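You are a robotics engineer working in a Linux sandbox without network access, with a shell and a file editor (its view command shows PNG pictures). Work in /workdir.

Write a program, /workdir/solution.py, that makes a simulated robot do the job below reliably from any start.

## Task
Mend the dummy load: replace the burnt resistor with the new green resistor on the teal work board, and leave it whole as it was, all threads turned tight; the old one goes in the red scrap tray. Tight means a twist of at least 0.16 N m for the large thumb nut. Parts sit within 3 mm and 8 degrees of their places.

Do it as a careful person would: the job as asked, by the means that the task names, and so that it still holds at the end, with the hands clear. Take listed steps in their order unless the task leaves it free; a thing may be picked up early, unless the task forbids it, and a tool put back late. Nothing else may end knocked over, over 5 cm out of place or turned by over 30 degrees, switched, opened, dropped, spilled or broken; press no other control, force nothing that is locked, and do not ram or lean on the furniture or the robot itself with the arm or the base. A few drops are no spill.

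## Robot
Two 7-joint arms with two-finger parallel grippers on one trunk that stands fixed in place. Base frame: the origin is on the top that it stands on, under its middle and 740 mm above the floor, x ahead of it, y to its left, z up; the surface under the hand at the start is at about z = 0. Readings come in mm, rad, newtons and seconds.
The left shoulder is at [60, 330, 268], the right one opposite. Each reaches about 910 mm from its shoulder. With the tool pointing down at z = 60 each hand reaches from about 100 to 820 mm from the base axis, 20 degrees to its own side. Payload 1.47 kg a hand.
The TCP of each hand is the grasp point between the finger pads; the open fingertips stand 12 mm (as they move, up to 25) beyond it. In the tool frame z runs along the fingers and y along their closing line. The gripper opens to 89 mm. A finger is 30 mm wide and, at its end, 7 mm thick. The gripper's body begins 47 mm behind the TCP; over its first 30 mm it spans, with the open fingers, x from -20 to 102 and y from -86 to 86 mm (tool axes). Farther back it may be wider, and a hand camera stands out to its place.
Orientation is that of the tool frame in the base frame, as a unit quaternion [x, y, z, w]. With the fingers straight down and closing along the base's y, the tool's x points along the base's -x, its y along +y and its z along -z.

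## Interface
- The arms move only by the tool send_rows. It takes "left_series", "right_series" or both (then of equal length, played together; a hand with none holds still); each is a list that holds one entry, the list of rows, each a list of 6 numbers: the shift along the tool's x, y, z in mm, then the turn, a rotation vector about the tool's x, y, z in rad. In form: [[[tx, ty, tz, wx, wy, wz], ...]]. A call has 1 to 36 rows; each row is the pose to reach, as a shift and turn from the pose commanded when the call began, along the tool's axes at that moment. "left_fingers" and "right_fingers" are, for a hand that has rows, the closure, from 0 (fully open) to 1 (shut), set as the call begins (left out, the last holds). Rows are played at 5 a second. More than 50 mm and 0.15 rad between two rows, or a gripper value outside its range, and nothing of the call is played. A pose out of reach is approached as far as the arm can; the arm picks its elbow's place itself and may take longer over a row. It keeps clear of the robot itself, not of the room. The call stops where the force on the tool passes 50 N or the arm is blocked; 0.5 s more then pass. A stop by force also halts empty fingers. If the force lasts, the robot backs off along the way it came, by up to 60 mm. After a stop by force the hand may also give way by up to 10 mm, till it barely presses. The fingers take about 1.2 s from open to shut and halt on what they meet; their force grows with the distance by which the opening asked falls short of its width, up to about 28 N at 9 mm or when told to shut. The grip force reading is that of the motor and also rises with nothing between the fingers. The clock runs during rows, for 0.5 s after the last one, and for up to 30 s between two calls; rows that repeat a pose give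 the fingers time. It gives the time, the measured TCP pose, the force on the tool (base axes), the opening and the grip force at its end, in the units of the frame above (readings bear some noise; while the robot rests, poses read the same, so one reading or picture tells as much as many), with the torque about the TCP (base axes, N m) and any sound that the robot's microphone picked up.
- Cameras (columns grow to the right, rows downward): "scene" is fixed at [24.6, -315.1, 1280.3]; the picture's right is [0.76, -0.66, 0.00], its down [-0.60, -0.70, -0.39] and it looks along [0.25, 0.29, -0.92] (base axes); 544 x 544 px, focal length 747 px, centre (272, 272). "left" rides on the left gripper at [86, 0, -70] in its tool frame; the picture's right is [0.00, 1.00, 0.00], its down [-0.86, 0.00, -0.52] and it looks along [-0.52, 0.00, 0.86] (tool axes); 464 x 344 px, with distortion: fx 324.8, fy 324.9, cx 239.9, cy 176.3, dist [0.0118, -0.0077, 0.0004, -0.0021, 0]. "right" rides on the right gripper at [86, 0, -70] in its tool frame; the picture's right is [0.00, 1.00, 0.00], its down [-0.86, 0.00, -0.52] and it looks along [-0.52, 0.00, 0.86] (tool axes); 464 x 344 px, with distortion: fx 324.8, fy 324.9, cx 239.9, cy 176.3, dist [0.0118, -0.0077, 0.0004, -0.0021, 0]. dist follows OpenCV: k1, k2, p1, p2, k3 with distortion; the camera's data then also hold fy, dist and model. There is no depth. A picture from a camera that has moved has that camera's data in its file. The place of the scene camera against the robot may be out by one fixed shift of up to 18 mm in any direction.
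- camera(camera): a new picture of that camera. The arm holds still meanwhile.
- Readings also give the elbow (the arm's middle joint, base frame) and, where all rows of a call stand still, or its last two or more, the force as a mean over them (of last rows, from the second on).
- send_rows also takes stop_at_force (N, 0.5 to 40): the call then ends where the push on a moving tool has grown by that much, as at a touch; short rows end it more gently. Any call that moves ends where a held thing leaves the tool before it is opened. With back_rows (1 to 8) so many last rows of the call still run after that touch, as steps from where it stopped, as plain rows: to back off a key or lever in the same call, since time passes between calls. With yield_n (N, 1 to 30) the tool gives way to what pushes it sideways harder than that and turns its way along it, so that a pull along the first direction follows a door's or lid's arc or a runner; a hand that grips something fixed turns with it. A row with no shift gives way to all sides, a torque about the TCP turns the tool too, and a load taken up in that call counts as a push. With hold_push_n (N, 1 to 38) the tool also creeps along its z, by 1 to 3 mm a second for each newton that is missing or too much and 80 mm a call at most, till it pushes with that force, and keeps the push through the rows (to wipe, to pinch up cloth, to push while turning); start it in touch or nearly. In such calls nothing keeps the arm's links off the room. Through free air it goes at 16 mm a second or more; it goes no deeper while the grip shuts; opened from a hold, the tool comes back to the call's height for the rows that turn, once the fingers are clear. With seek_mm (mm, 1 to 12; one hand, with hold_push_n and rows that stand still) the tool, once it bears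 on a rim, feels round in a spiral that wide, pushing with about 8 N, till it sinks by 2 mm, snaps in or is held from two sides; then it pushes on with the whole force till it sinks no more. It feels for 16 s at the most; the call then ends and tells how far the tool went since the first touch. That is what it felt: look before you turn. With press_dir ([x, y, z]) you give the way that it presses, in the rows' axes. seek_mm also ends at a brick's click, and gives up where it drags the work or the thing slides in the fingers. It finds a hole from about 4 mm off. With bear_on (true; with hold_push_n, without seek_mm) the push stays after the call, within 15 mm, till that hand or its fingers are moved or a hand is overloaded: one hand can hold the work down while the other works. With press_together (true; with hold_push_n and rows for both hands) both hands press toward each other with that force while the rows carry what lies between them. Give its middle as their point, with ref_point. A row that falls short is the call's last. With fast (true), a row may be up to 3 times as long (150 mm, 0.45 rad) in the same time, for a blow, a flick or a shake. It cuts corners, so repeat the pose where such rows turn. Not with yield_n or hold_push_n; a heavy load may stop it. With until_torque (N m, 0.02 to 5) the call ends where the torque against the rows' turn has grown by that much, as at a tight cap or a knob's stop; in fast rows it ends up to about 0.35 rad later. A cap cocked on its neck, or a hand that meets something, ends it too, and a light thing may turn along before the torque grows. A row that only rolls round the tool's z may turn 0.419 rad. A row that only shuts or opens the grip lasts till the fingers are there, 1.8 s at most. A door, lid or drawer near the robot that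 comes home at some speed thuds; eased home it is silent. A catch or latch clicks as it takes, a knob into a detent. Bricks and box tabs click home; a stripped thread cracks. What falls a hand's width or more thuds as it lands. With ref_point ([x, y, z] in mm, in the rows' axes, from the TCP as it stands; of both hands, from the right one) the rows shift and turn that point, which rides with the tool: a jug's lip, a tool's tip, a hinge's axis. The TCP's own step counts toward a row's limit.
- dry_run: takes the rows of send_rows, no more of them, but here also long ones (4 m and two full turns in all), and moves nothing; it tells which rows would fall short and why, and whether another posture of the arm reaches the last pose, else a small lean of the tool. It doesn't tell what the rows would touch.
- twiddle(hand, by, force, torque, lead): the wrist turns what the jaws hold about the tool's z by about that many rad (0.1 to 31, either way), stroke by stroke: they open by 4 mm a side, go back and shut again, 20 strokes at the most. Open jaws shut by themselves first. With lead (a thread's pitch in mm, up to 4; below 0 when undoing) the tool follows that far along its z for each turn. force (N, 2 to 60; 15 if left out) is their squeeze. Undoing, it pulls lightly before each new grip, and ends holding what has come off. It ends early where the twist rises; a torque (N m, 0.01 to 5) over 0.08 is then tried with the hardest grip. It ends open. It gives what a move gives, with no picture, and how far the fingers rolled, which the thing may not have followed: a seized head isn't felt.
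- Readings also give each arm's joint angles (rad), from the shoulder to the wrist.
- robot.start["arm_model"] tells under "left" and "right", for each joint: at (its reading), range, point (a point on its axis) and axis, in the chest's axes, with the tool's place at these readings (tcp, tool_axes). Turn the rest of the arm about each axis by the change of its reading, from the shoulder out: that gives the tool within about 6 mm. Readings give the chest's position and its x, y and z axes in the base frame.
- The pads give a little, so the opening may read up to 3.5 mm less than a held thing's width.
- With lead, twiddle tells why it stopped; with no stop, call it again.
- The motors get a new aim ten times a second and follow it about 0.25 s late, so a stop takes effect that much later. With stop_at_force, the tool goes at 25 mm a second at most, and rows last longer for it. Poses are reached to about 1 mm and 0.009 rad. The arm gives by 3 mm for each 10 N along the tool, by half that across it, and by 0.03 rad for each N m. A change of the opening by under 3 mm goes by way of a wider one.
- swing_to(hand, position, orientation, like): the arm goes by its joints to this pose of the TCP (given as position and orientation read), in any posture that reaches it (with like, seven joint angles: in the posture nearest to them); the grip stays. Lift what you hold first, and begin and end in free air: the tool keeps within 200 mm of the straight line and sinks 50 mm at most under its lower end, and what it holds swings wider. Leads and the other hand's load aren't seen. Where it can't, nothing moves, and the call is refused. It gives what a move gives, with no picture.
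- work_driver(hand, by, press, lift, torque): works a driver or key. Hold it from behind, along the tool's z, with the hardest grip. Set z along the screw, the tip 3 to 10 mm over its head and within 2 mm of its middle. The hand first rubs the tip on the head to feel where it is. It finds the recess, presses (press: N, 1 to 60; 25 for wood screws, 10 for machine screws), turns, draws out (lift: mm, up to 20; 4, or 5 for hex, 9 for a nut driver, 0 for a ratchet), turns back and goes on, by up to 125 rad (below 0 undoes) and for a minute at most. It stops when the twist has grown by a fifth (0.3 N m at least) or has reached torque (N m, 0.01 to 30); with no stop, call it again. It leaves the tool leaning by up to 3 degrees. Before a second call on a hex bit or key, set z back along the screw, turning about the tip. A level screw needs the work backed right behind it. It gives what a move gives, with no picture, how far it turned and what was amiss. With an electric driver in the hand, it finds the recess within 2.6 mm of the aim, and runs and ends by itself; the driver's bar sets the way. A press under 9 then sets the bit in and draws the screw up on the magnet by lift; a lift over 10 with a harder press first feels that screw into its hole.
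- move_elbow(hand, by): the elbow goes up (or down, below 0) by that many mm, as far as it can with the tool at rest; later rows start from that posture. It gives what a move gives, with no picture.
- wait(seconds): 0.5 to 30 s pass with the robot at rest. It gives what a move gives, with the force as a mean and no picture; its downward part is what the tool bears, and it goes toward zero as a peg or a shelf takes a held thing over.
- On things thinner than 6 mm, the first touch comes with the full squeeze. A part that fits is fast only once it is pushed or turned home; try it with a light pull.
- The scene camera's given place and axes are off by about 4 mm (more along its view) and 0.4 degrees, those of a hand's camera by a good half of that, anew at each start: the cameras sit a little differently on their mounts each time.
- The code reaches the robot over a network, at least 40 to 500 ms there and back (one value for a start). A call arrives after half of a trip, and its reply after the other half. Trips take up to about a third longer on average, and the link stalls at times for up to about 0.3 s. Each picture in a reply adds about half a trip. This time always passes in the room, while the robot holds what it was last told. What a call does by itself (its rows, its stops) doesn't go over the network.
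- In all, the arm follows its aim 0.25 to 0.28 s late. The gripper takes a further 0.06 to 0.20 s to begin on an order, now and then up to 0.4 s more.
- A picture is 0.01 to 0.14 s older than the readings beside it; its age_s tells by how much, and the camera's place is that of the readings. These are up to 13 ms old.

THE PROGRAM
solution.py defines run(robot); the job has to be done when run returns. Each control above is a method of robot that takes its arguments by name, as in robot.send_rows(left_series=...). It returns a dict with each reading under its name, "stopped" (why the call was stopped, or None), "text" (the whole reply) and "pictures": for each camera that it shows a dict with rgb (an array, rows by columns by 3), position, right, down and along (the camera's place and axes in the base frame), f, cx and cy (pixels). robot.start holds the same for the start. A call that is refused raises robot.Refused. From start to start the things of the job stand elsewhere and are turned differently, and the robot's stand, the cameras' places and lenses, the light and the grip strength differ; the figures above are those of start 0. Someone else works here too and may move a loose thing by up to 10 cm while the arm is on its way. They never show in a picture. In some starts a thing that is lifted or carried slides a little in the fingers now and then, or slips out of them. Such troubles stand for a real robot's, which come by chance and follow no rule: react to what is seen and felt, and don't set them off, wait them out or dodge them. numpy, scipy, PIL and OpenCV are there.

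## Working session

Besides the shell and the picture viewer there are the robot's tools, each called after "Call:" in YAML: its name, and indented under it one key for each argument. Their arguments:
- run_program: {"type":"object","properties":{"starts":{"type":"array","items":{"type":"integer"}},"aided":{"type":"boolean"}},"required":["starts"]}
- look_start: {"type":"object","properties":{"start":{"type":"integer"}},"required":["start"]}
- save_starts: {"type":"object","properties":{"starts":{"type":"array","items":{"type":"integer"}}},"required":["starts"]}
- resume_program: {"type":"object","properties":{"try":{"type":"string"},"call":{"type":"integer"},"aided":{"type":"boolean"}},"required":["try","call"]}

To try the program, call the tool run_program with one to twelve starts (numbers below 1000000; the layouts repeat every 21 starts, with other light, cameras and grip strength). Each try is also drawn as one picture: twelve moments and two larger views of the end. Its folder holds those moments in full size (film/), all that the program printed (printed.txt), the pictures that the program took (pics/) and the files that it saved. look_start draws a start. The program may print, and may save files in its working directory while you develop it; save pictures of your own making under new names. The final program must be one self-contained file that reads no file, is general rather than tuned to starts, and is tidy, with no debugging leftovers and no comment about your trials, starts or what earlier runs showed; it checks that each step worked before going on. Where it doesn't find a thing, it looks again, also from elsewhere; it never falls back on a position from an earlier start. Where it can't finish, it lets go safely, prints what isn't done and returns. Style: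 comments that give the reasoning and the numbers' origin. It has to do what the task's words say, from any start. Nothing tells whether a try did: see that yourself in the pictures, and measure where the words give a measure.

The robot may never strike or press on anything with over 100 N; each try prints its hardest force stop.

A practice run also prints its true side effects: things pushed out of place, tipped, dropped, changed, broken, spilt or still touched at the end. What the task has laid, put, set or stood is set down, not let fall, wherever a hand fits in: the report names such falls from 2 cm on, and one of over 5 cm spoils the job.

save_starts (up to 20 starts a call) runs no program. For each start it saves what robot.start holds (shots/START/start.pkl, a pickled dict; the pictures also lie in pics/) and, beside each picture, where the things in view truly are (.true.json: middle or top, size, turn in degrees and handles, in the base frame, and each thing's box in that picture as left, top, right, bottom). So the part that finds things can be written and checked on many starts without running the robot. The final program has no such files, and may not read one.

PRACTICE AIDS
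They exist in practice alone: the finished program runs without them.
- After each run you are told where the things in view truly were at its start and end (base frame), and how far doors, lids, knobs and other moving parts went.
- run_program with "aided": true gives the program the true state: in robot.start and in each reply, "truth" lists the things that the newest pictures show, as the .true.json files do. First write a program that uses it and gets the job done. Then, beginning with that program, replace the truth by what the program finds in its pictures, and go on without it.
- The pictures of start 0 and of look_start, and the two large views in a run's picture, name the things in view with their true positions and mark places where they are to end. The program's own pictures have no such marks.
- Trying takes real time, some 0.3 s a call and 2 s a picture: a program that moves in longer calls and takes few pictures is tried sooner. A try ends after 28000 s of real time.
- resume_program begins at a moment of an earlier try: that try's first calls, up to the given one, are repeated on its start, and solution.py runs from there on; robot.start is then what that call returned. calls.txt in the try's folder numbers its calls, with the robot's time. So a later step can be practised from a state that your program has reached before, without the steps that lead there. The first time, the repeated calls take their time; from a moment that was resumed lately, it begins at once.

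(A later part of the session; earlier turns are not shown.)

```bash
cd /workdir && cat src/b_vision.py
```

```text
# ---------------------------------------------------------------------------------------------
# Pictures
# ---------------------------------------------------------------------------------------------

def tints(rgb):
    """log(R/G), log(B/G) and log G of each pixel. Light and colour cast only shift these."""
    log = np.log(cv2.GaussianBlur(np.asarray(rgb, np.float32), (0, 0), 1.0) + 4)
    return np.dstack([log[..., 0] - log[..., 1], log[..., 2] - log[..., 1], log[..., 1]])


def teal(tint):
    """The board under any light: about (-0.37, 0); green cloth has far less blue."""
    return (tint[..., 0] < -0.2) & (np.abs(tint[..., 1]) < 0.17)


# Tests on the tints less the board's own. In these terms the table reads (0.41, -0.11), bare metal
# and the black base (0.35, 0), brass (0.59, -0.83), the tray (1.1, -0.07), the burnt resistor's
# brown caps (0.46, -0.14), and a good resistor (-0.4, -0.3), or a third of that in deep shade.
# Brass pales in glare, so its bound slants; that keeps out tan.
COLOURS = {
    "board": lambda r, b, light: (np.abs(r) < 0.14) & (np.abs(b) < 0.1),
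    "table": lambda r, b, light: (np.abs(r - 0.41) < 0.08) & (np.abs(b + 0.12) < 0.06) & (light > -0.3),
    "brass": lambda r, b, light: (r > 0.2) & (b < -0.3) & (b < 0.3 - 1.4 * r),
    "green": lambda r, b, light: (r < 0.05) & (r + 2 * b < -0.22),
    "red": lambda r, b, light: (r > 0.75) & (b > -0.3),
    "silver": lambda r, b, light: (np.abs(r - 0.35) < 0.1) & (np.abs(b) < 0.055) & (light > -0.45),
    "black": lambda r, b, light: (np.abs(r - 0.36) < 0.08) & (np.abs(b) < 0.07) & (light < -0.2),
    "brown": lambda r, b, light: (r - b > 0.46) & (r < 0.78) & (b > -0.33),
    "burnt": lambda r, b, light: (r - b > 0.46) & (r < 0.78) & (b > -0.33) & (light < 0.2),
}


class View:
    """A picture with the place and the axes (columns right, down, along) of its camera."""

    def __init__(self, picture, eye, axes, board_tint=None):
        self.eye, self.axes = eye, axes
        self.focal = np.array([picture["f"], picture.get("fy", picture["f"])], float)
        self.middle = np.array([picture["cx"], picture["cy"]], float)
        self.dist = np.array(picture.get("dist", np.zeros(5)), float)
        rgb = np.asarray(picture["rgb"])
        self.size = np.array(rgb.shape[1::-1])
        self.lab = cv2.GaussianBlur(cv2.cvtColor(rgb.astype(np.float32) / 255, cv2.COLOR_RGB2Lab), (0, 0), 0.7)
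        self.tint = tints(rgb)
        self.board_tint = board_tint
        self.masks = {}

    def project(self, points):
        local = (np.asarray(points, float) - self.eye) @ self.axes
        x, y = np.moveaxis(local[..., :2] / np.maximum(local[..., 2:], 1), -1, 0)
        k1, k2, p1, p2, k3 = self.dist
        r2 = x * x + y * y
        near = r2 < 1.5  # the lens model only holds inside the picture
        radial = k1 * r2 + k2 * r2 ** 2 + k3 * r2 ** 3
        dx = x * radial + 2 * p1 * x * y + p2 * (r2 + 2 * x * x)
        dy = y * radial + 2 * p2 * x * y + p1 * (r2 + 2 * y * y)
        return np.stack([x + near * dx, y + near * dy], -1) * self.focal + self.middle

    def on_level(self, pixels, z):
        """Where the rays of these pixels meet the level z."""
        pixels = np.asarray(pixels, float)
        flat = ((pixels - self.middle) / self.focal).reshape(-1, 1, 2)
        flat = cv2.undistortPoints(flat, np.eye(3), self.dist)[:, 0]
        rays = np.c_[flat, np.ones(len(flat))] @ self.axes.T
        return (self.eye + rays * (z - self.eye[2]) / rays[:, 2:]).reshape(pixels.shape[:-1] + (3,))

    def shows(self, pixels, margin=2):
        return np.all((pixels >= margin) & (pixels <= self.size - 1 - margin), axis=-1)

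    def mask(self, colour):
        if colour not in self.masks:
            self.masks[colour] = COLOURS[colour](*np.moveaxis(self.tint - self.board_tint, -1, 0))
        return self.masks[colour]

    def has(self, colour, points):
        """Which of these points are in the picture and show that colour."""
        pixels = self.project(points)
        column, row = np.moveaxis(np.clip(np.rint(pixels), 0, self.size - 1).astype(int), -1, 0)
        return self.mask(colour)[row, column] & self.shows(pixels)

    def blobs(self, colour, thinnest):
        """Outlines of the patches of a colour, with strands under `thinnest` pixels cut off."""
        kernel = cv2.getStructuringElement(cv2.MORPH_ELLIPSE, (thinnest, thinnest))
        mask = cv2.morphologyEx(self.mask(colour).astype(np.uint8), cv2.MORPH_OPEN, kernel)
        outlines, _ = cv2.findContours(mask, cv2.RETR_EXTERNAL, cv2.CHAIN_APPROX_SIMPLE)
        return [outline for outline in outlines if cv2.contourArea(outline) > 25]

    def patch(self, kind, pose):
        """The pixels that would show the part's colour, were it at that pose."""
        patch = np.zeros(self.size[::-1], np.uint8)
        for value, corners in kind.layers(self.eye, pose):
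            hull = cv2.convexHull(np.rint(np.clip(self.project(corners), -2000, 2000) * 16).astype(np.int32))
            cv2.fillConvexPoly(patch, hull, value, shift=4)
        return patch

    def match(self, kind, pose):
        """0 to 1: how well the part's colour fills its outline at that pose, and ends there."""
        body = self.patch(kind, pose)
        area = np.count_nonzero(body)
        if area < 25:
            return 0.0
        rim = 2 * int(0.15 * np.sqrt(area) + 1) + 1
        mask = self.mask(kind.colour)
        inside = np.count_nonzero(mask & (body > 0))
        around = np.count_nonzero(mask & (cv2.dilate(body, np.ones((rim, rim), np.uint8)) > body))
        return inside / (area + around)

    def edges(self, points, tangents, reach):
        """For each point of an outline the colour edge within `reach` pixels across it.

        Returns the edges' pixels, the directions searched, and weights from the contrast.
        """
        pixels = self.project(points)
        along = unit(self.project(points + 0.1 * tangents) - pixels)
        across = along[:, ::-1] * [1, -1]
        steps = np.arange(-reach - 1, reach + 1.01, 0.5)
        profile = 0
        for side in (-1, 0, 1):
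            where = (pixels + side * along)[:, None] + steps[:, None] * across[:, None]
            profile = profile + cv2.remap(self.lab, where.astype(np.float32), None, cv2.INTER_LINEAR,
                                          borderMode=cv2.BORDER_REPLICATE) / 3
        slope = np.linalg.norm(profile[:, 2:] - profile[:, :-2], axis=-1)
        before, here, after, steps = slope[:, :-2], slope[:, 1:-1], slope[:, 2:], steps[2:-2]
        peak = (here >= before) & (here > after)
        best = np.arange(len(peak)), np.argmax(peak * np.sqrt(here) * np.exp(-0.5 * (steps / reach) ** 2), 1)
        a, b, c = before[best], here[best], after[best]
        offset = steps[best[1]] + 0.25 * np.clip((a - c) / np.minimum(a - 2 * b + c, -1e-6), -2, 2)
        # Grain alone makes slopes of about 1 Lab unit a pixel; from 5 on an edge is certain.
        weight = np.clip((b - 1) / 4, 0, 1) * peak[best] * self.shows(pixels, reach / 2 + 2)
        return pixels + offset[:, None] * across, across, weight


def centroid(shape):
    moments = cv2.moments(shape)
    return np.array([moments["m10"], moments["m01"]]) / max(moments["m00"], 1e-9)


def fit(view, outline, pose, shift, tilt=(0, 0, 0), frame=np.eye(3), reaches=(8, 6, 4, 3, 2, 2)):
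    """Move a pose until outline(eye, pose) lies on the picture's edges.

    shift (mm) and tilt (degrees) say how far it may be off along and about the axes of `frame`.
    Returns the pose and the share of the outline that found an edge within a pixel.
    """
    slack = np.r_[shift, np.radians(tilt)]
    free = np.diag(slack)[:, slack > 0]

    def posed(x):
        change = free @ x
        return Pose(pose.centre + frame @ change[:3], turn(frame @ change[3:]) @ pose.axis)

    def drawn(x):
        points, tangents = zip(*outline(view.eye, posed(x)))
        return np.vstack(points), np.vstack(tangents)

    x = np.zeros(free.shape[1])
    for reach in reaches:
        points, tangents = drawn(x)
        edge, across, weight = view.edges(points, tangents, reach)
        miss = np.sum((view.project(points) - edge) * across, 1)
        moved = [np.sum((view.project(drawn(x + 1e-3 * e)[0]) - edge) * across, 1) for e in np.eye(len(x))]
        jacobian = (np.array(moved) - miss).T / 1e-3
        step = np.zeros(len(x))
        for _ in range(8):  # Gauss-Newton, with less and less weight on edges that disagree
            trust = weight / (1 + ((miss + jacobian @ step) / (reach / 4)) ** 2)
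            step = np.linalg.solve(jacobian.T @ (trust[:, None] * jacobian) + np.eye(len(x)),
                                   -jacobian.T @ (trust * miss) - x)
        x = x + step
    seen = view.shows(edge) & tangents.any(1)
    return posed(x), np.sum(seen & (weight > 0.3) & (np.abs(miss + jacobian @ step) < 1)) / max(seen.sum(), 1)


# ---------------------------------------------------------------------------------------------
# Shapes. An outline is a list of (points, tangents); a hidden point has no tangent.
# ---------------------------------------------------------------------------------------------

def segment(a, b, count):
    return a + (np.arange(count)[:, None] + 0.5) / count * (b - a), np.tile(unit(b - a), (count, 1))


def arc(centre, axis, toward, radius, count, spread=np.pi):
    """The part of a circle that lies within `spread` of the direction `toward`."""
    u = toward + [1e-6, 2e-6, 3e-6]
    u = unit(u - axis * (u @ axis))
    v = np.cross(axis, u)
    angle = (2 * (np.arange(count)[:, None] + 0.5) / count - 1) * spread
    return centre + radius * (np.cos(angle) * u + np.sin(angle) * v), np.cos(angle) * v - np.sin(angle) * u


def rectangle(pose, size):
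    across = unit(np.cross(UP, pose.axis))
    return np.array([pose.centre + a * size[0] / 2 * pose.axis + b * size[1] / 2 * across
                     for a, b in ((1, 1), (-1, 1), (-1, -1), (1, -1))])


def sides(pose, size):
    corners = rectangle(pose, size)
    return [segment(corners[i - 1], corners[i], int(size[1 - i % 2] / 5)) for i in range(4)]


class Round:
    """A cylinder whose middle `band` mm are coloured."""

    thinnest = 3
    reversible = True  # it looks the same from both ends
    # Tilts in degrees: at which it rests, at which it tips from one rest to the next, and which
    # it may also show when it leans on something.
    RESTS, TIPS, LEANS = (0, 90), (8,), (30, 60)

    def __init__(self, colour, radius, length, band=None):
        self.colour, self.radius, self.length = colour, radius, length
        self.band = band or length
        self.stand = self.height(UP)

    def upright(self, axis):
        return (abs(axis[2]) if self.reversible else axis[2]) > np.cos(0.2)

    def settled(self, axis):
        """Its axis after it has been let go at this one, on a level floor."""
        if self.reversible and axis[2] < 0:
            return -self.settled(-axis)
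        rest = np.radians(self.RESTS[np.searchsorted(self.TIPS, np.degrees(tilt_of(axis)))])
        return np.sin(rest) * level(heading(axis)) + np.cos(rest) * UP

    def height(self, axis):
        """Of its middle over what it rests on."""
        return self.radius * np.hypot(axis[0], axis[1]) + self.length / 2 * abs(axis[2])

    def plan(self, axis):
        """Its length and width as seen from above."""
        return self.length * np.hypot(axis[0], axis[1]) + 2 * self.radius * abs(axis[2]), 2 * self.radius

    def rests(self, long_way):
        """Its axis in each way that it may rest, given the long way of its patch."""
        return [turn(np.radians(tilt) * level(heading(long_way) + eighth * np.pi / 4)) @ UP
                for tilt in self.RESTS + self.LEANS for eighth in range(8 if tilt % 180 else 1)]

    def layers(self, eye, pose):
        """The coloured band, and the nearer end cap that hides some of it."""
        axis = pose.axis if (eye - pose.centre) @ pose.axis > 0 else -pose.axis
        ring = arc(pose.centre, axis, np.ones(3), self.radius, 20)[0]
        far, near, end = (ring + offset / 2 * axis for offset in (-self.band, self.band, self.length))
        layers = [(1, np.vstack([far, near]))]
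        return layers + [(0, np.vstack([near, end]))] if self.band < self.length else layers

    def outline(self, eye, pose):
        toward = eye - pose.centre
        axis = pose.axis if toward @ pose.axis > 0 else -pose.axis
        aside = toward - axis * (toward @ axis)
        spread = np.arccos(min(0.99, self.radius / np.linalg.norm(aside + 1e-6)))  # of the side in view
        near, far = pose.centre + axis * self.length / 2, pose.centre - axis * self.length / 2
        lines = [arc(near, axis, aside, self.radius, 36), arc(far, axis, aside, self.radius, 14, spread)]
        for sign in (-1, 1):
            flank = turn(sign * spread * axis) @ unit(aside) * self.radius
            lines.append(segment(far + flank, near + flank, max(2, int(self.length / 5))))
            if self.band < self.length:
                lines.append(arc(pose.centre + sign * self.band / 2 * axis, axis, aside, self.radius, 14, spread))
        return lines


class Nut(Round):
    """A knurled disc, by which it is seen and held, with a narrow collar below it."""

    reversible = False
    RESTS, TIPS, LEANS = (0, 47, 90, 180), (38, 75, 112), ()  # at 47 it rests on disc and collar
    BORE = 3.65
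    COLLAR = Round("brass", radius=8.0, length=4.8)
    COLLAR_DROP = 7.0  # from the disc's middle to the collar's

    def height(self, axis):
        return max(super().height(axis), self.COLLAR.height(axis) + self.COLLAR_DROP * axis[2])

    def collar(self, pose):
        return Pose(pose.centre - self.COLLAR_DROP * pose.axis, pose.axis)

    def layers(self, eye, pose):
        return super().layers(eye, pose) + self.COLLAR.layers(eye, self.collar(pose))

    def outline(self, eye, pose):
        centre, axis = pose
        from_above = (eye - centre) @ axis > 0
        mouth = centre + axis * (self.length / 2 if from_above else -self.stand)
        lines = super().outline(eye, pose) + [arc(mouth, axis, eye - centre, self.BORE, 16)]
        underside = centre - axis * self.length / 2
        for points, tangents in self.COLLAR.outline(eye, self.collar(pose)):
            rays = eye - points
            crossing = points + rays * ((underside - points) @ axis / (rays @ axis))[:, None]
            behind_disc = from_above & (np.linalg.norm(crossing - underside, axis=1) < self.radius + 1)
            lines.append((points, tangents * ~behind_disc[:, None]))
        return lines


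class Oblong:
    """A box whose top, and whose sides down to `depth`, are coloured. The pose is its top's."""

    thinnest = 9
    reversible = True

    def __init__(self, colour, size, stand, depth=0.0, holes=()):
        self.colour, self.size, self.stand, self.depth, self.holes = colour, size, stand, depth, holes

    def upright(self, axis):
        return True

    def settled(self, axis):
        return level(heading(axis))

    def height(self, axis):
        return self.stand

    def plan(self, axis):
        return self.size

    def rests(self, long_way):
        return [long_way]

    def layers(self, eye, pose):
        top = rectangle(pose, self.size)
        return [(1, np.vstack([top, top - self.depth * UP]))]

    def outline(self, eye, pose):
        normal = np.cross(pose.axis, unit(np.cross(UP, pose.axis)))
        holes = [arc(pose.centre + offset * pose.axis, normal, pose.axis, 3.75, 16) for offset in self.holes]
        return sides(pose, self.size) + holes


class OpenLoad(Oblong):
    """The black base, known best by its four brass sockets and the caps above them."""

    def circles(self, pose, offset):
        centre = pose.centre + offset * pose.axis
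        return [arc(at_height(centre, SOCKET_RIM), UP, pose.axis, 13.5, 24),
                arc(centre + RESISTOR.length * UP, UP, pose.axis, RESISTOR.radius, 24)]

    def layers(self, eye, pose):
        hidden = [(0, np.vstack([points for points, _ in self.circles(pose, offset)])) for offset in SOCKETS]
        return super().layers(eye, pose) + hidden

    def outline(self, eye, pose):
        return [circle for offset in SOCKETS for circle in self.circles(pose, offset)]


NUT = Nut("brass", radius=12.5, length=9.2)
RESISTOR = Round("green", radius=9.3, length=64.0, band=46.0)
BURNT = Round("burnt", radius=9.3, length=64.0)
COVER = Oblong("silver", size=(164.0, 46.0), stand=70.0, holes=STUDS)  # its sides only mirror the board
TRAY = Oblong("red", size=(110.0, 84.0), stand=26.0, depth=26.0)
SHUT_LOAD = Oblong("silver", COVER.size, stand=COVER_TOP - BOARD_TOP)
OPEN_LOAD = OpenLoad("black", BASE_SIZE, stand=BASE_TOP - BOARD_TOP, depth=BASE_TOP - BOARD_TOP)


def sightings(view, kind, floors, may_rest=lambda place, floor: True):
    """Poses that would explain the patches of the kind's colour, the best match first.

    Each patch is tried on each of the floors (heights), in each way that the part can rest.
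    """
    found = []
    for blob in view.blobs(kind.colour, kind.thinnest):
        for floor in floors:
            plan = view.on_level(blob[:, 0], floor + kind.stand)[:, :2].astype(np.float32)
            _, (length, width), angle = cv2.minAreaRect(plan)
            for axis in kind.rests(level(np.radians(angle + 90 * (width > length)))):
                seen = view.on_level(centroid(blob), floor + kind.height(axis))
                pose = Pose(seen, axis)
                if not may_rest(seen, floor):
                    continue
                # A patch's centroid is not the part's middle, least of all at the picture's
                # edge: shift the pose until its own patch has the centroid that is seen.
                for _ in range(6):
                    patch = view.patch(kind, pose)
                    if not 0.3 < cv2.contourArea(blob) / max(np.count_nonzero(patch), 1) < 1.8:
                        break
                    pose = Pose(pose.centre + seen - view.on_level(centroid(patch), seen[2]), axis)
                else:
                    found.append((view.match(kind, pose), pose))
    return [pose for match, pose in sorted(found, key=lambda entry: -entry[0]) if match > 0.45]


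class Chart:
    """The board and what stands on and round it, as heights on a grid."""

    CELL = 4.0
    # Heights assumed for unknown things: on the board, beside it (cloth), and behind it (a leaflet).
    ON, BESIDE, BEHIND = 30.0, 90.0, 270.0

    def __init__(self, views, middle):
        self.corner = at_height(middle - [340, 460, 0], BOARD_TOP)
        rows, columns = np.mgrid[:171, :231]
        points = self.corner + self.CELL * np.dstack([rows, columns, 0 * rows])
        board, table = (np.any([view.has(colour, points) for view in views], 0) for colour in ("board", "table"))
        kernel = np.ones((5, 5), np.uint8)  # thinner strips are edges and shadows
        outlines, _ = cv2.findContours(cv2.morphologyEx(board.astype(np.uint8), cv2.MORPH_OPEN, kernel),
                                       cv2.RETR_EXTERNAL, cv2.CHAIN_APPROX_SIMPLE)
        if not outlines:
            raise Trouble("the teal board is not in sight")
        hull = cv2.convexHull(max(outlines, key=cv2.contourArea))
        self.board = cv2.fillConvexPoly(np.zeros(board.shape, np.uint8), hull, 1) > 0
        self.middle = points[self.board].mean(0)
        self.places = points[::3, ::3][self.board[::3, ::3]] * [1, 1, 0]
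        # Things round the board are taken to rise from their outlines by 3 in 1. The leaflet behind
        # it is too like the table in colour to be outlined, so a slope is assumed all along there.
        around = cv2.morphologyEx((~table & ~self.board).astype(np.uint8), cv2.MORPH_OPEN, kernel)
        inward = self.CELL * cv2.distanceTransform(around, cv2.DIST_L2, 5)
        behind = points[..., 0] - points[self.board][:, 0].max() - 10
        self.clutter = np.where(self.board, self.ON * ~board, self.slope(inward, self.BESIDE))
        self.backdrop = self.slope(behind, self.BEHIND)

    @staticmethod
    def slope(run, top):
        return np.clip(45 * np.ceil(3 * run / 45), 0, top)  # few distinct heights keep room() quick

    def cell(self, points):
        index = np.rint((np.asarray(points)[..., :2] - self.corner[:2]) / self.CELL).astype(int)
        return tuple(np.moveaxis(np.clip(index, 0, np.array(self.board.shape) - 1), -1, 0))

    def area(self, pose, size):
        corners = np.array(self.cell(rectangle(pose, size))[::-1], np.int32).T.copy()
        return cv2.fillConvexPoly(np.zeros(self.board.shape, np.uint8), corners, 1) > 0

    def explain(self, pose, size):
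        """A known thing, and the strip of board or table that it hides, is no clutter."""
        self.clutter[self.area(pose, np.add(size, 30))] = 0
        self.clutter[self.area(pose, np.add(size, 80)) & ~self.board] = 0

    def room(self, blocks):
        """A function that tells how far points are sideways from anything higher (below 0: in it).

        blocks: known things as (pose, size, top); later ones are drawn over earlier ones.
        The table counts as 1 mm high, so that points below that have to stay on the board.
        """
        heights = 1.0 * ~self.board
        for pose, size, top in blocks:
            heights[self.area(pose, size)] = top
        heights = np.max([heights, self.clutter, self.backdrop], 0)
        tops = np.unique(heights)
        clear, inside = (np.array([cv2.distanceTransform(mask.astype(np.uint8), cv2.DIST_L2, 5) for mask in masks])
                         for masks in (heights <= tops[:, None, None], heights > tops[:, None, None]))
        distances = np.clip(clear - inside, -50, 50) * self.CELL

        def least(points):
            layer = np.searchsorted(tops[1:], points[..., 2])
            return distances[(layer, *self.cell(points))].min(-1)

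        return least
```

```bash
cd /workdir && cat src/c_arm.py
```

```text
# ---------------------------------------------------------------------------------------------
# The arm. Yaw is the heading of the tool's x, the camera's side; at pitch 0 it points down.
# ---------------------------------------------------------------------------------------------

SHOULDER = np.array([60.0, 330.0, 268.0])
FULL_OPENING = 89.0
EMPTY = 8.0         # fingers that shut further hold nothing: no part is that thin
TRAVEL = 215.0      # the empty hand moves about at this height, well over the studs
WRIST_SWING = 2.35  # the last joint turns 3.05 each way; the rest is left for the elbow's play
WRIST_BACK = 247.0  # from the TCP to the wrist,
WRIST_RANGE = (170.0, 650.0)  # which can be this far from the shoulder, as seen from above

# The hand camera in the tool frame, as the robot's description gives it.
CAMERA_PLACE = np.array([86.0, 0.0, -70.0])
CAMERA_TILT = np.arctan2(0.5171, 0.8559)
CAMERA_AXES = turn([0, -CAMERA_TILT, 0]) @ np.array([[0, -1, 0], [1, 0, 0], [0, 0, 1]])


def tool_axes(yaw, pitch=0.0):
    return turn(yaw * UP) @ np.diag([1.0, -1.0, -1.0]) @ turn([0, pitch, 0])


def outward(place):
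    """The yaw at which the wrist is in the middle of its range over that place."""
    return heading(place - SHOULDER)


def within_wrist(yaw, place):
    """Of the yaws that give this heading, the one that the wrist can reach there."""
    return outward(place) + wrap(yaw - outward(place))


def easy_yaw(yaw, place):
    """The nearest yaw that leaves the wrist some play there."""
    return np.clip(yaw, outward(place) - WRIST_SWING, outward(place) + WRIST_SWING)


def nearest_yaw(line, place):
    """Of the two yaws along a line of that heading, the one that is easier on the wrist."""
    return outward(place) + wrap(2 * (line - outward(place))) / 2


def park_right_arm(robot):
    """Stand the right arm up at its own side, out of the way of the left one and the cameras."""
    angles = [0.8, 0.1, -0.75, 0.9, 0.0, 1.7, -2.5]
    model = robot.start["arm_model"]["right"]
    axes, shift = np.eye(3), np.array(robot.start["chest position"], float)
    for axis, point, now, then in zip(model["axis"], model["point"], model["at"], angles):
        joint = turn(unit(np.array(axis)) * (then - now))
        axes, shift = axes @ joint, shift + axes @ (point - joint @ point)
    orientation = Rotation.from_matrix(axes @ np.array(model["tool_axes"]).T).as_quat()
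    robot.swing_to(hand="right", position=(axes @ model["tcp"] + shift).tolist(),
                   orientation=orientation.tolist(), like=angles)


class Arm:
    """The left arm and its camera.

    Rows count from the pose last commanded, and each move lands about 0.6 mm off it at random.
    So that pose is tracked here; taking it from the readings would add these errors up.
    """

    def __init__(self, robot):
        self.robot, self.reading = robot, robot.start
        self.held_width = None       # the opening on the part in hand, if there is one
        self.mount = np.zeros(6)     # the camera's shift (mm) and turn (rad) from its given place
        self.board_tint = None
        self.resync()

    def measured(self):
        return (np.array(self.reading["left_position"]),
                Rotation.from_quat(self.reading["left_orientation"]).as_matrix())

    def resync(self):
        """After most stops the robot's aim is wherever the tool got to."""
        self.position, axes = self.measured()
        rough = outward(self.position) + self.reading["left_joint angles"][6]
        self.yaw = rough + wrap(heading(axes[:, 1]) + np.pi / 2 - rough)
        self.pitch = np.arctan2(axes[2, 0], -axes[2, 2])
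        self.adrift = True  # any sideways lean of that aim goes untracked

    def swing(self, position, yaw, pitch, like):
        orientation = Rotation.from_matrix(tool_axes(yaw, pitch)).as_quat()
        self.reading = self.robot.swing_to(hand="left", position=position.tolist(),
                                           orientation=orientation.tolist(), like=[float(a) for a in like])
        self.position, self.yaw, self.pitch, self.adrift = position, yaw, pitch, False

    def get_ready(self):
        """Take the posture, elbow up and wrist centred, from which rows reach the whole board."""
        place = SHOULDER + [300, -200, 60]
        if self.position[2] < TRAVEL + 60:  # a swing may sink and stray, so it only starts from high up
            self.travel(place, outward(place))
        self.swing(place, outward(place), 0.0, [-outward(place), -0.3, 0, 2.2, 0, 1.3, 0])

    def aim(self):
        return np.r_[self.position, self.yaw, self.pitch]

    def rows_through(self, aims):
        back = tool_axes(self.yaw, self.pitch).T
        return [np.r_[back @ (aim[:3] - self.position), Rotation.from_matrix(back @ tool_axes(*aim[3:])).as_rotvec()]
                for aim in aims]

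    def reaches(self, position, yaw, pitch):
        """Whether the arm can travel over that pose and come down to it."""
        over = np.r_[at_height(position, TRAVEL), yaw, pitch]
        rows = self.rows_through([*np.linspace(self.aim(), over, 7)[1:], np.r_[position, yaw, pitch]])
        return "every row is in reach" in self.robot.dry_run(left_series=[np.array(rows).tolist()])["text"]

    def play(self, rows, position, yaw, pitch, **options):
        """Send rows that end at that pose. Returns whether a touch or a twist stopped them."""
        self.reading = self.robot.send_rows(left_series=[np.asarray(rows, float).tolist()], **options)
        stopped, reached = self.reading["stopped"], self.measured()[0]
        if stopped and "row's line" in stopped:
            way = position - self.position
            share = np.clip((reached - self.position) @ way / max(way @ way, 1e-6), 0, 1)
            self.position = self.position + share * way
        elif stopped or np.linalg.norm(reached - position) > 8:
            self.resync()
        else:
            self.position, self.yaw, self.pitch = position, yaw, pitch
        expected = stopped and ("row's line" in stopped or "until_torque" in options)
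        if stopped and not expected:
            self.reading = self.robot.wait(seconds=1.0)  # let emptied fingers close before judging
        if self.held_width and self.reading["left_width"] < EMPTY:
            self.held_width = None
            raise Setback("it slipped out of the fingers")
        if stopped and not expected:
            raise Setback(stopped)
        return bool(stopped)

    def move(self, position=None, yaw=None, pitch=None, step=None, guard=None):
        """Go straight to a pose, `step` mm a row. Returns whether `guard` newtons stopped it."""
        start = self.aim()
        goal = np.r_[self.position if position is None else position,
                     self.yaw if yaw is None else yaw, self.pitch if pitch is None else pitch]
        way = goal - start
        length, angle = np.linalg.norm(way[:3]), np.linalg.norm(way[3:])
        step = step or (30 if self.held_width else 45)
        count = int(max(1, np.ceil(length / step), np.ceil(angle / 0.14)))
        if count > 33 or angle > 3:  # too many rows for one call, or a turn that is ambiguous
            middle = start + way / 2
            return (self.move(middle[:3], *middle[3:], step, guard)
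                    or self.move(goal[:3], *goal[3:], step, guard))
        easing = [1 - 0.25 / count] if length / count > 15 else []
        rows = self.rows_through([start + share * way for share in [*np.arange(1, count) / count, *easing, 1, 1]])
        return self.play(rows, goal[:3], *goal[3:], **({"stop_at_force": guard} if guard else {}))

    def roll(self, angle, rise=0.0, **options):
        """Turn the upright tool anticlockwise as seen from above, and rise meanwhile."""
        count = int(abs(angle) / 0.4) + 1
        rows = np.outer(np.arange(1, count + 1) / count, [0, 0, -rise, 0, 0, -angle])
        return self.play(rows, self.position + rise * UP, self.yaw + angle, 0.0, **options)

    def rise(self, height=TRAVEL):
        if self.position[2] < height - 1:
            self.move(at_height(self.position, height))

    def travel(self, position, yaw, pitch=0.0):
        """Rise first, and then go across."""
        self.rise(min(position[2], TRAVEL))
        if self.adrift:  # a swing to the same pose makes the aim known again
            with contextlib.suppress(self.robot.Refused):
                self.swing(self.position, self.yaw, self.pitch, self.reading["left_joint angles"])
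        if not np.allclose(self.aim(), np.r_[position, yaw, pitch], atol=0.002):
            self.move(position, yaw, pitch)

    def open(self, width):
        self.held_width = None
        self.play([np.zeros(6)], self.position, self.yaw, self.pitch, left_fingers=max(0.0, 1 - width / FULL_OPENING))

    def shut(self):
        opening = self.reading["left_width"]
        self.play([np.zeros(6)], self.position, self.yaw, self.pitch, left_fingers=1.0)
        if self.reading["left_width"] < EMPTY:
            self.open(opening)
            raise Setback("the fingers did not shut on it")
        self.held_width = self.reading["left_width"]

    def twiddle(self, **options):
        self.reading = self.robot.twiddle(hand="left", **options)
        self.resync()
        return self.reading["stopped"] or ""

    def camera_pose(self, position, axes):
        """From the tool's pose: the place that comes with a picture is 2 mm out in the base frame."""
        return position + axes @ (CAMERA_PLACE + self.mount[:3]), axes @ turn(self.mount[3:]) @ CAMERA_AXES

    def look(self):
        picture = self.robot.camera(camera="left")["pictures"]["left"]
        view = View(picture, *self.camera_pose(*self.measured()), self.board_tint)
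        view.tool = self.measured()
        return view

    def look_down(self, eye, yaw=0.0):
        """A picture from that place, with the camera pointing straight down."""
        self.travel(eye - tool_axes(yaw, CAMERA_TILT) @ CAMERA_PLACE, yaw, CAMERA_TILT)
        return self.look()

    def calibrate(self, marks, spots):
        """Find the camera's true mount from (view, number, pixel) sightings of fixed spots.

        The spots' heights are known; their rough places are refined with it and returned.
        """
        def misses(x):
            self.mount = x[:6]
            spots[:, :2] = x[6:].reshape(-1, 2)
            for view, _, _ in marks:
                view.eye, view.axes = self.camera_pose(*view.tool)
            seen = [view.project(spots[number]) - pixel for view, number, pixel in marks]
            # Outlines are good to 0.3 px; the mount is given to about 2.5 mm and 0.005 rad.
            return np.r_[np.ravel(seen) / 0.3, x[:3] / 2.5, x[3:6] / 0.005]

        start = np.r_[np.zeros(6), spots[:, :2].ravel()]
        misses(least_squares(misses, start, x_scale="jac", loss="soft_l1", f_scale=3).x)
        return spots
```

```bash
cd /workdir && cat src/d_bench.py
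```

```text
# ---------------------------------------------------------------------------------------------
# The bench: where the parts are, and where there is room
# ---------------------------------------------------------------------------------------------

NUT_HOME = COVER_TOP + NUT.stand          # height of a nut's middle when it is screwed down,
NUT_LOOSE = NUT_HOME + THREAD_LENGTH      # and when it only rests on the start of the thread
LOOKOUT = 450.0                           # from this height the camera sees the board's whole depth

FINGER_REACH = 25.0  # of the tips beyond the TCP, when the fingers are nearly shut
PAD = 18.0           # round parts are held this far beyond the TCP, so that the tips clear the board
CLEARANCE = 22.0     # the fingers open by this much more than what they take
STEP = np.pi / 12    # between the yaws, and between the pitches, that are considered
PITCHES = STEP * np.arange(-3, 5)  # they span over a quarter turn, enough to stand a fallen part up

# offset: of the TCP from the part's middle; width: of the part between the fingers; axis: the
# part's, toward the end that is to be its top; rights: whether it has room to right a fallen part.
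Grasp = namedtuple("Grasp", "offset yaw pitch width axis rights")


class Part:
    """A thing of the job. `sure` is the share of its outline that a close look must confirm.

    Upright, it is gripped across `width`, with the TCP `grip` mm above its pose's centre.
    """

    def __init__(self, name, kind, sure, width=0.0, grip=0.0):
        self.name, self.kind, self.sure, self.width, self.grip = name, kind, sure, width, grip
        self.opening = width + CLEARANCE
        self.pose = None  # as last seen
        self.missed = []  # grasps that did not work where it is now

    def block(self):
        """(pose, plan size, top) of a box round it."""
        kind, (centre, axis) = self.kind, self.pose
        top = centre[2] + (kind.height(-axis) if isinstance(kind, Round) else 0)
        return Pose(centre, level(heading(axis))), kind.plan(axis), top


def covers(pose, size, place):
    offset = (place - pose.centre) @ turn(heading(pose.axis) * UP)
    return bool(np.all(np.abs(offset[:2]) < np.array(size) / 2))


def spread(*spans):
    """Points that fill a box, at most 10 mm apart."""
    ticks = [np.linspace(low, high, int(np.ceil((high - low) / 10)) + 1) for low, high in spans]
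    return np.stack(np.meshgrid(*ticks), -1).reshape(-1, len(spans))


@functools.cache
def hand_points(opening):
    """Points on the lower faces of the hand, in the tool frame."""
    finger = opening / 2
    boxes = [(-15, 15, finger + 8, FINGER_REACH, 4), (-15, 15, finger + 12, 4, -18),  # fingers
             (-17, 17, finger + 32, -18, -43),                                        # knuckles
             (-20, 102, 86, -43, -73), (-50, 102, 86, -73, -110),                     # body and camera
             (-55, 55, 55, -110, -215), (-112, 112, 60, -215, -290)]                  # wrist
    return np.vstack([spread(xs, (-side, side), zs) for back, front, side, low, high in boxes
                      for xs, zs in (((back, front), (low, low)), ((back, back), (high, low)),
                                     ((front, front), (high, low)))])


def opening_for(grasp):
    return min(grasp.width + CLEARANCE, FULL_OPENING)


def sight_line(place, eye):
    return np.linspace(place, eye, 15)[2:]


def swing_limit(pitch):
    """Of the wrist. With the hand nearly flat, the forearm only stays well up near its middle."""
    return WRIST_SWING + 0.3 if pitch < 0.6 else 0.9


def underhang(part, grip, pitch):
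    """How far the hand, at that pitch, reaches below the part that it holds."""
    axes = tool_axes(0, pitch)
    return -((hand_points(round(part.opening)) - grip.centre) @ axes[2]).min() - part.kind.height(axes @ grip.axis)


def set_downs(part, grip):
    """(flaw, pitch, tilt at rest) of the ways to set down a part that is held so, the best first.

    The pitch is chosen to leave it as near upright as may be, and near one of its rests.
    """
    if isinstance(part.kind, Oblong):
        return [(0.0, 0.0, 0.0)]
    ways, upright = [], np.arctan2(grip.axis[0], -grip.axis[2])
    for pitch in np.clip(PITCHES + wrap(24 * upright) / 24, PITCHES[0], PITCHES[-1]).round(2):
        axis, fall = tool_axes(0, pitch) @ grip.axis, max(0, underhang(part, grip, pitch))
        rest = tilt_of(part.kind.settled(axis))
        if fall < 8:
            ways.append((30 * rest + 20 * abs(tilt_of(axis) - rest) + fall + 2 * abs(pitch), pitch, rest))
    return sorted(ways)


class Bench:
    """Finds the parts with the hand camera and keeps track of them."""

    def __init__(self, arm):
        self.arm = arm
        self.load = Part("dummy load", SHUT_LOAD, sure=0.45)
        self.tray = Part("scrap tray", TRAY, sure=0.35)
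        self.cover = Part("cover", COVER, sure=0.55, width=46, grip=1)
        self.nuts = [Part(f"{which} nut", NUT, sure=0.5, width=25, grip=18) for which in ("first", "second")]
        self.new = Part("new resistor", RESISTOR, sure=0.45, width=19, grip=35)
        self.burnt = Part("burnt resistor", BURNT, sure=0.3, width=19, grip=35)
        self.socket = None  # the burnt resistor's, as an offset along the load
        self.chart = None

    # Places on the load

    def on_load(self, offset, z):
        return at_height(self.load.pose.centre + offset * self.load.pose.axis, z)

    def seat(self, socket):
        return Pose(self.on_load(socket, BASE_TOP + RESISTOR.stand), UP)

    def in_socket(self, part):
        return (part in (self.new, self.burnt) and self.socket is not None and part.pose is not None
                and np.linalg.norm(part.pose.centre - self.seat(self.socket).centre) < 6)

    def in_tray(self, part):
        return self.floor_under(part, part.pose.centre) == TRAY_FLOOR

    def stud_under(self, part, pose):
        """The stud that the part must be on at this pose, if any."""
        on_top = part in self.nuts and pose.centre[2] > COVER_TOP and pose.axis[2] > 0.9
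        return next((stud for stud in STUDS if on_top and gap(self.on_load(stud, 0), pose.centre) < 10), None)

    def occupant(self, view, socket):
        """RESISTOR, BURNT or None: a good one shows its green side, the burnt one a brown cap."""
        seat = self.seat(socket)
        if view.match(RESISTOR, seat) > 0.45:
            return RESISTOR
        cap = arc(seat.centre + RESISTOR.stand * UP, UP, level(0), 5.0, 12)[0]
        return BURNT if view.has("brown", cap).mean() > 0.5 else None

    # The first look round

    def survey(self, scene):
        """Chart the board, find the load, the tray and the new resistor, and calibrate."""
        middle = self.board_in(scene)
        for _ in range(3):
            views = [self.arm.look_down(eye) for eye in self.lookouts(middle)[:3]]
            board = np.vstack([view.tint[teal(view.tint)] for view in views])
            if not len(board):
                middle = self.board_in(self.arm.robot.camera(camera="scene")["pictures"]["scene"])
                continue
            self.arm.board_tint = np.median(board, 0)
            for view in views:
                view.board_tint = self.arm.board_tint
            self.chart = Chart(views, middle)
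            if gap(self.chart.middle, middle) < 60:
                break
            middle = self.chart.middle
        if self.chart is None:
            raise Trouble("the teal board is not in sight")
        self.pick_out(self.load, views)
        self.calibrate(views)
        self.chart.explain(self.load.pose, np.add(BASE_SIZE, (2 * PLUG, 0)))
        for part in (self.tray, self.new):
            self.pick_out(part, views)
            self.chart.explain(*part.block()[:2])

    def board_in(self, scene):
        """The board's middle by the scene camera, which is good to some cm; else below the hand."""
        view = View(scene, np.array(scene["position"], float),
                    np.array([scene["right"], scene["down"], scene["along"]], float).T)
        mask = cv2.morphologyEx(teal(view.tint).astype(np.uint8), cv2.MORPH_OPEN, np.ones((5, 5), np.uint8))
        if np.count_nonzero(mask) < 1000:
            return at_height(self.arm.position, BOARD_TOP)
        points = view.on_level(np.argwhere(mask)[:, ::-1], BOARD_TOP)
        return np.percentile(points, [2, 98], axis=0).mean(0)  # the arms hide some of it

    @staticmethod
    def lookouts(middle):
        """Camera places; the first three see past the fingers to every spot on the board."""
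        shifts = [(-20, 150), (-20, 0), (-20, -150), (120, -230), (120, 0), (120, 230), (-90, 80), (-90, -200)]
        return [at_height(middle[:2] + shift, LOOKOUT) for shift in shifts]

    def pick_out(self, part, views):
        found = [entry for view in views for entry in self.candidates(part, view)]
        if found:
            self.note(part, max(found, key=lambda entry: entry[0])[1])
        else:
            self.find(part)

    def calibrate(self, views):
        """See both nuts from far, near and four sides: that fixes camera and load to 0.4 mm."""
        for _ in range(2):
            views = views + [self.arm.look_down(self.on_load(0, STUD_TIP + 200))]
            for yaw in np.linspace(1, -1, 4) * WRIST_SWING:
                self.arm.move(self.on_load(0, 175), outward(self.load.pose.centre) + yaw, 0.0)
                views.append(self.arm.look())
            marks = []
            for view in views:
                for guess in sightings(view, NUT, [COVER_TOP]):
                    stud = self.stud_under(self.nuts[0], guess)
                    if stud is not None:
                        pose, support = fit(view, NUT.outline, guess, (3, 3, 0))
                        if support > 0.6:
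                            marks.append((view, STUDS.index(stud), view.project(pose.centre)))
            if len(marks) >= 9:
                break
            views = []
            self.find(self.load)
        else:
            raise Trouble("the two thumb nuts are not to be seen on the load")
        spots = self.arm.calibrate(marks, np.array([self.on_load(stud, NUT_HOME) for stud in STUDS]))
        self.load.pose = Pose(at_height(spots.mean(0), COVER_TOP), unit(spots[1] - spots[0]))
        self.cover.pose = self.load.pose
        for nut, spot in zip(self.nuts, spots):
            nut.pose = Pose(spot, UP)

    # Finding a part

    def floor_under(self, part, place):
        """Height of what would bear the part there; None among the clutter beside the board."""
        if part is self.tray:
            return BOARD_TOP
        if part is not self.load:
            if part is not self.cover and covers(self.cover.pose, COVER.size, place):
                return self.cover.pose.centre[2]
            if covers(self.load.pose, BASE_SIZE, place):
                return BASE_TOP
            if covers(self.tray.pose, TRAY.size, place):
                return TRAY_FLOOR
        cell = self.chart.cell(place)
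        return BOARD_TOP if self.chart.board[cell] else None if self.chart.clutter[cell] else 0.0

    def twins(self, part):
        """Middles of the things that look just like the part."""
        if part in self.nuts:
            return [nut.pose.centre for nut in self.nuts if nut is not part and nut.pose]
        if part is self.new and self.socket is not None:
            return [self.seat(socket).centre for socket in SOCKETS if socket != self.socket]
        return []

    def candidates(self, part, view, guesses=()):
        """(score, pose, support) for each place where the view may show the part, best first."""
        def is_twin(place):
            sight = unit(place - view.eye)
            return any(np.linalg.norm(np.cross(twin - view.eye, sight)) < 12 for twin in self.twins(part))

        def may_rest(place, floor):
            round_about = place + 8 * np.array([level(quarter * np.pi / 2) for quarter in range(4)])
            return any(self.floor_under(part, spot) == floor for spot in round_about) and not is_twin(place)

        kind = part.kind
        floors = {0.0, BOARD_TOP, TRAY_FLOOR, BASE_TOP, self.cover.pose.centre[2] if self.cover.pose else 0.0}
        guesses = [*guesses, *sightings(view, kind, floors, may_rest)[:8]]
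        fits = [fit(view, kind.outline, guess, (4, 4, 0), (0, 0, 12 if isinstance(kind, Round) else 3))
                for guess in guesses]
        if part.width and not any(support >= part.sure for _, support in fits):  # it may be propped up
            fits += [fit(view, kind.outline, guess, (4, 4, 8), (8, 8, 8), reaches=(12, 8, 6, 4, 3, 2, 2))
                     for guess in guesses[:4]]
        found = []
        for pose, support in fits:
            match = view.match(kind, pose)
            if match > 0.45 and not is_twin(pose.centre):
                # Of poses that fit alike, the likelier is upright and rests on what is under it.
                upright = abs(pose.axis[2]) > 0.999
                borne = (round(pose.centre[2] - kind.height(pose.axis)) == self.floor_under(part, pose.centre)
                         and pose.axis @ kind.settled(pose.axis) > 0.999)
                found.append((match * support * (1 + 0.15 * upright + 0.15 * borne), pose, support))
        return sorted(found, key=lambda entry: -entry[0])

    def note(self, part, pose):
        """Keep the pose. A thing that looks the same both ways round keeps its sense."""
        if part.kind.reversible:
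            sense = part.pose.axis if part.pose else level(outward(pose.centre)) + 2 * UP
            pose = Pose(pose.centre, pose.axis * (1 if pose.axis @ sense >= 0 else -1))
        if part is self.load and part.kind is SHUT_LOAD:
            self.cover.pose = pose
            if part.pose and gap(part.pose.centre, pose.centre) < 2:
                return  # within the cover's play on its studs: the load itself has not moved
        part.pose = pose

    def recognise(self, part, view):
        """Update the part's pose from a close look, if that shows it beyond doubt."""
        guesses = [part.pose]
        stud = self.stud_under(part, part.pose)
        if stud is not None:
            guesses = [Pose(self.on_load(stud, z), UP) for z in (NUT_HOME, NUT_LOOSE)]
        found = self.candidates(part, view, guesses)
        if not found or found[0][2] < part.sure:
            return False
        pose = found[0][1]
        stud = self.stud_under(part, pose)
        if stud is not None:  # its height is where the line of sight to it passes the stud
            sight, axis = pose.centre - view.eye, self.on_load(stud, 0)
            share = (axis - view.eye)[:2] @ sight[:2] / (sight[:2] @ sight[:2])
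            pose = Pose(at_height(axis, np.clip(view.eye[2] + share * sight[2], NUT_HOME, NUT_LOOSE)), UP)
        self.note(part, pose)
        return True

    def stays(self, part):
        """Whether a new look shows the part where it was, as far as other things let it be seen."""
        before, view = part.pose, self.arm.look()
        if not self.recognise(part, view):
            hidden = self.chart.room(self.blocks(part))(sight_line(before.centre, view.eye)) < 5
            return hidden or view.match(part.kind, before) > 0.35
        swing = np.linalg.norm(part.pose.axis - before.axis) * max(part.kind.plan(before.axis)) / 2
        return max(np.linalg.norm(part.pose.centre - before.centre), swing) < 4

    def confirm(self, part):
        """Look at the part from right above it, if need be from two sides. Returns the view of it."""
        arm, misses = self.arm, 0
        for _ in range(4):
            before = part.pose.centre
            yaw = self.view_yaw(part)
            if misses:
                yaw -= np.copysign(2.0, yaw - outward(before))
            over = at_height(before, max(TRAVEL, arm.position[2]) if arm.held_width else TRAVEL)
            arm.travel(over + 20 * (part is self.cover) * level(yaw), yaw)  # so that both its ends show
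            view = arm.look()
            if not self.recognise(part, view):
                misses += 1
                if misses == 2:
                    break
            elif gap(before, part.pose.centre) < 15:
                return view
        return None

    def find(self, part):
        """Look where the part was, then at the load, then all over. Returns the view of it."""
        if part.pose and not self.in_socket(part) and (view := self.confirm(part)):
            return view
        last = part.pose
        if isinstance(part.kind, Round):  # it may be in the load, or have been moved with it
            view = self.find(self.load)
            if self.socket is not None and self.occupant(view, self.socket) is part.kind:
                part.pose = self.seat(self.socket)
                return view
        nearby = [at_height(last.centre, 330)] if last else []
        for eye in nearby + self.lookouts(self.chart.middle):
            tried = []
            for _, pose, _ in self.candidates(part, self.arm.look_down(eye)):
                in_range = 200 < gap(pose.centre, SHOULDER) < 720
                if in_range and len(tried) < 3 and all(gap(pose.centre, place) > 30 for place in tried):
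                    tried.append(pose.centre)
                    self.note(part, pose)
                    if view := self.confirm(part):
                        return view
                    part.pose = last
        raise Trouble(f"the {part.name} is nowhere to be seen")

    # Room for the hand

    def blocks(self, but):
        """The known things but one, as (pose, plan size, top)."""
        def post(offset, width, top):
            return Pose(self.on_load(offset, top), self.load.pose.axis), (width, width), top

        tray, load = self.tray.pose, self.load.pose
        return [self.tray.block(), (tray, np.subtract(TRAY.size, 12), TRAY_FLOOR),
                (load, np.add(BASE_SIZE, (2 * PLUG, 0)), BASE_TOP),
                *(post(socket, 27, SOCKET_RIM) for socket in SOCKETS),
                *(post(socket, 19, BASE_TOP + RESISTOR.length) for socket in SOCKETS if socket != self.socket),
                *(part.block() for part in (self.new, self.burnt, self.cover, *self.nuts) if part.pose and part is not but),
                *(post(stud, 7, STUD_TIP) for stud in STUDS)]

    def fixed_yaw(self, part):
        """The yaw for a part that leaves no choice, else None."""
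        centre, axis = part.pose
        if part is self.cover:
            return within_wrist(heading(axis), centre)
        if part is self.tray or self.in_socket(part):  # in the load the fingers only fit across the row
            return nearest_yaw(heading(axis if part is self.tray else self.load.pose.axis), centre)
        return outward(centre) if self.stud_under(part, part.pose) is not None else None

    def view_yaw(self, part):
        if part is self.load:  # from its side, where its resistors do not hide each other
            return nearest_yaw(heading(part.pose.axis) + np.pi / 2, part.pose.centre)
        grasps = self.grasps(part)
        return (self.in_reach(part.pose, grasps[:12]) or grasps[0]).yaw

    def holds(self, part, pose):
        """(grasp, flaw) for each way to take a loose round part, whatever stands round it."""
        kind, (centre, axis) = part.kind, pose
        pitches, ends = PITCHES, [axis, -axis] if kind.reversible else [axis]
        if kind.upright(axis):
            pitches, ends = [0.0], [UP]
        yaws = within_wrist(heading(axis) + STEP * np.arange(24), centre)
        for yaw, pitch, end, aside in itertools.product(yaws, pitches, ends, (0, -10, 10)):
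            swing, axes = abs(yaw - outward(centre)), tool_axes(yaw, pitch)
            # The fingers close on its flanks or on its ends, and either way they may be a little askew.
            slant = np.arcsin(min(1, abs(end @ axes[:, 1])))
            endwise, askew = slant > np.pi / 4, min(slant, np.pi / 2 - slant)
            if swing > swing_limit(pitch) or askew > min(0.55, 18 / kind.length):
                continue
            grip = Pose([aside, 0, PAD] - (0 if endwise else part.grip - PAD) * end @ axes, end @ axes)
            lift = max(0, underhang(part, grip, pitch) + 2)  # that keeps the hand 2 mm off the floor
            if lift > 7:
                continue
            grip = Pose(grip.centre + lift * -UP @ axes, grip.axis)
            across = grip.axis[[0, 2, 1]]
            flaw = 1.5 * lift + 1.2 * abs(aside) + 3 * swing + 4 * abs(pitch) + 20 * askew + 5 * endwise
            chores, _, rest = set_downs(part, grip)[0]
            grasp = Grasp(-axes @ grip.centre, yaw, pitch, kind.height(across) + kind.height(-across), end,
                          rights=rest < min(map(tilt_of, ends)) - 0.3)
            yield grasp, flaw + (0 if part is self.burnt else chores)  # scrap may lie as it likes

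    def grasps(self, part, pose=None):
        """The ways to take the part, best first: clear of other things, and with it in sight."""
        if pose is None:
            pose, yaw = part.pose, self.fixed_yaw(part)
            if yaw is not None:
                return [Grasp(part.grip * UP, yaw, 0.0, part.width, pose.axis if part is self.cover else UP, False)]
        room, rated = self.chart.room(self.blocks(part)), []
        for grasp, flaw in self.holds(part, pose):
            tcp, axes = pose.centre + grasp.offset, tool_axes(grasp.yaw, grasp.pitch)
            hand = room(tcp + hand_points(round(opening_for(grasp))) @ axes.T)
            sight = room(sight_line(pose.centre, tcp + axes @ CAMERA_PLACE))
            missed = sum(abs(grasp.yaw - old.yaw) + abs(grasp.pitch - old.pitch) < 0.5 for old in part.missed)
            cramped = 15 * (4 - hand) if hand < 4 else 0  # from the first cell on, that outweighs all else
            merit = min(hand, 20) - cramped + 0.5 * np.clip(sight, -5, 15) - flaw - 20 * missed
            rated.append((merit, grasp._replace(rights=grasp.rights and not cramped)))
        return [grasp for _, grasp in sorted(rated, key=lambda entry: -entry[0])]

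    def in_reach(self, pose, grasps):
        return next((grasp for grasp in grasps
                     if self.arm.reaches(pose.centre + grasp.offset, grasp.yaw, grasp.pitch)), None)

    def spots(self, part, grip, pitch):
        """(pose, yaw) for each spot to lay the part at, the roomiest and handiest first.

        grip is its pose in the tool frame, and pitch the hand's when it lets go.
        """
        kind, axes, blocks = part.kind, tool_axes(0, pitch), self.blocks(part)
        axis = kind.settled(axes @ grip.axis)
        if part in self.nuts and self.socket is None and kind.upright(axis):  # keep the cover its room
            for pose, _ in self.spots(self.cover, Pose(self.cover.grip * UP, level(0)), 0.0)[:1]:
                blocks.append((pose, COVER.size, pose.centre[2]))
        room = self.chart.room(blocks)

        # All as seen from the board under the part's middle, at yaw 0.
        middle = (BOARD_TOP + kind.height(axis)) * UP
        points = np.vstack([hand_points(round(part.opening)), sight_line(grip.centre, CAMERA_PLACE)])
        hand = middle + (points - grip.centre) @ axes.T
        length, width = kind.plan(axis)
        foot = spread((-length / 2, length / 2), (-width / 2, width / 2), (0.5, 0.5)) @ turn(heading(axis) * UP).T

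        places, spots = self.chart.places, []
        places = places[(gap(places, SHOULDER) > 280) & (gap(places, SHOULDER) < 660)]
        for yaw in heading(self.load.pose.axis) + np.pi / 4 * np.arange(8):
            swing = np.abs(wrap(yaw - heading((places - SHOULDER).T)))
            wrist = gap(places - WRIST_BACK * np.sin(pitch) * level(yaw), SHOULDER)
            handy = (swing < swing_limit(pitch)) & (wrist > WRIST_RANGE[0]) & (wrist < WRIST_RANGE[1])
            near = places[handy]
            for_hand, for_foot = (room(near[:, None] + shape @ turn(yaw * UP).T) for shape in (hand, foot))
            # Well away from the other things it neither hides them nor is in the way of taking them.
            merit = (np.minimum(for_hand, 25) + 0.4 * np.minimum(for_foot, 60) - 2 * swing[handy]
                     - 0.03 * gap(near, self.load.pose.centre) - 0.3 * np.maximum(gap(near, SHOULDER) - 570, 0))
            fits = np.minimum(for_hand, for_foot) > 3
            spots += [(score, Pose(place + middle, turn(yaw * UP) @ axis), within_wrist(yaw, place))
                      for score, place in zip(merit[fits], near[fits])]
        # Spots next to a better one are left out: if that will not do, neither will they.
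        distinct = {}
        for _, pose, yaw in sorted(spots, key=lambda spot: -spot[0]):
            distinct.setdefault((*pose.centre[:2] // 48, round(yaw, 1)), (pose, yaw))
        return list(distinct.values())

    def spot(self, part, grip):
        """(pose, yaw, pitch) for setting the part down: upright, or else where it can be righted."""
        def can_right(pose):
            return self.in_reach(pose, [grasp for grasp in self.grasps(part, pose) if grasp.rights][:3])

        for _, pitch, rest in set_downs(part, grip):
            spots = self.spots(part, grip, pitch)
            promising = (spot for spot in spots if rest and can_right(spot[0]))
            for pose, yaw in itertools.chain(promising, spots):
                if self.arm.reaches(pose.centre - tool_axes(yaw, pitch) @ grip.centre, yaw, pitch):
                    return pose, yaw, pitch
        raise Trouble(f"there is no free spot in reach for the {part.name}")
```

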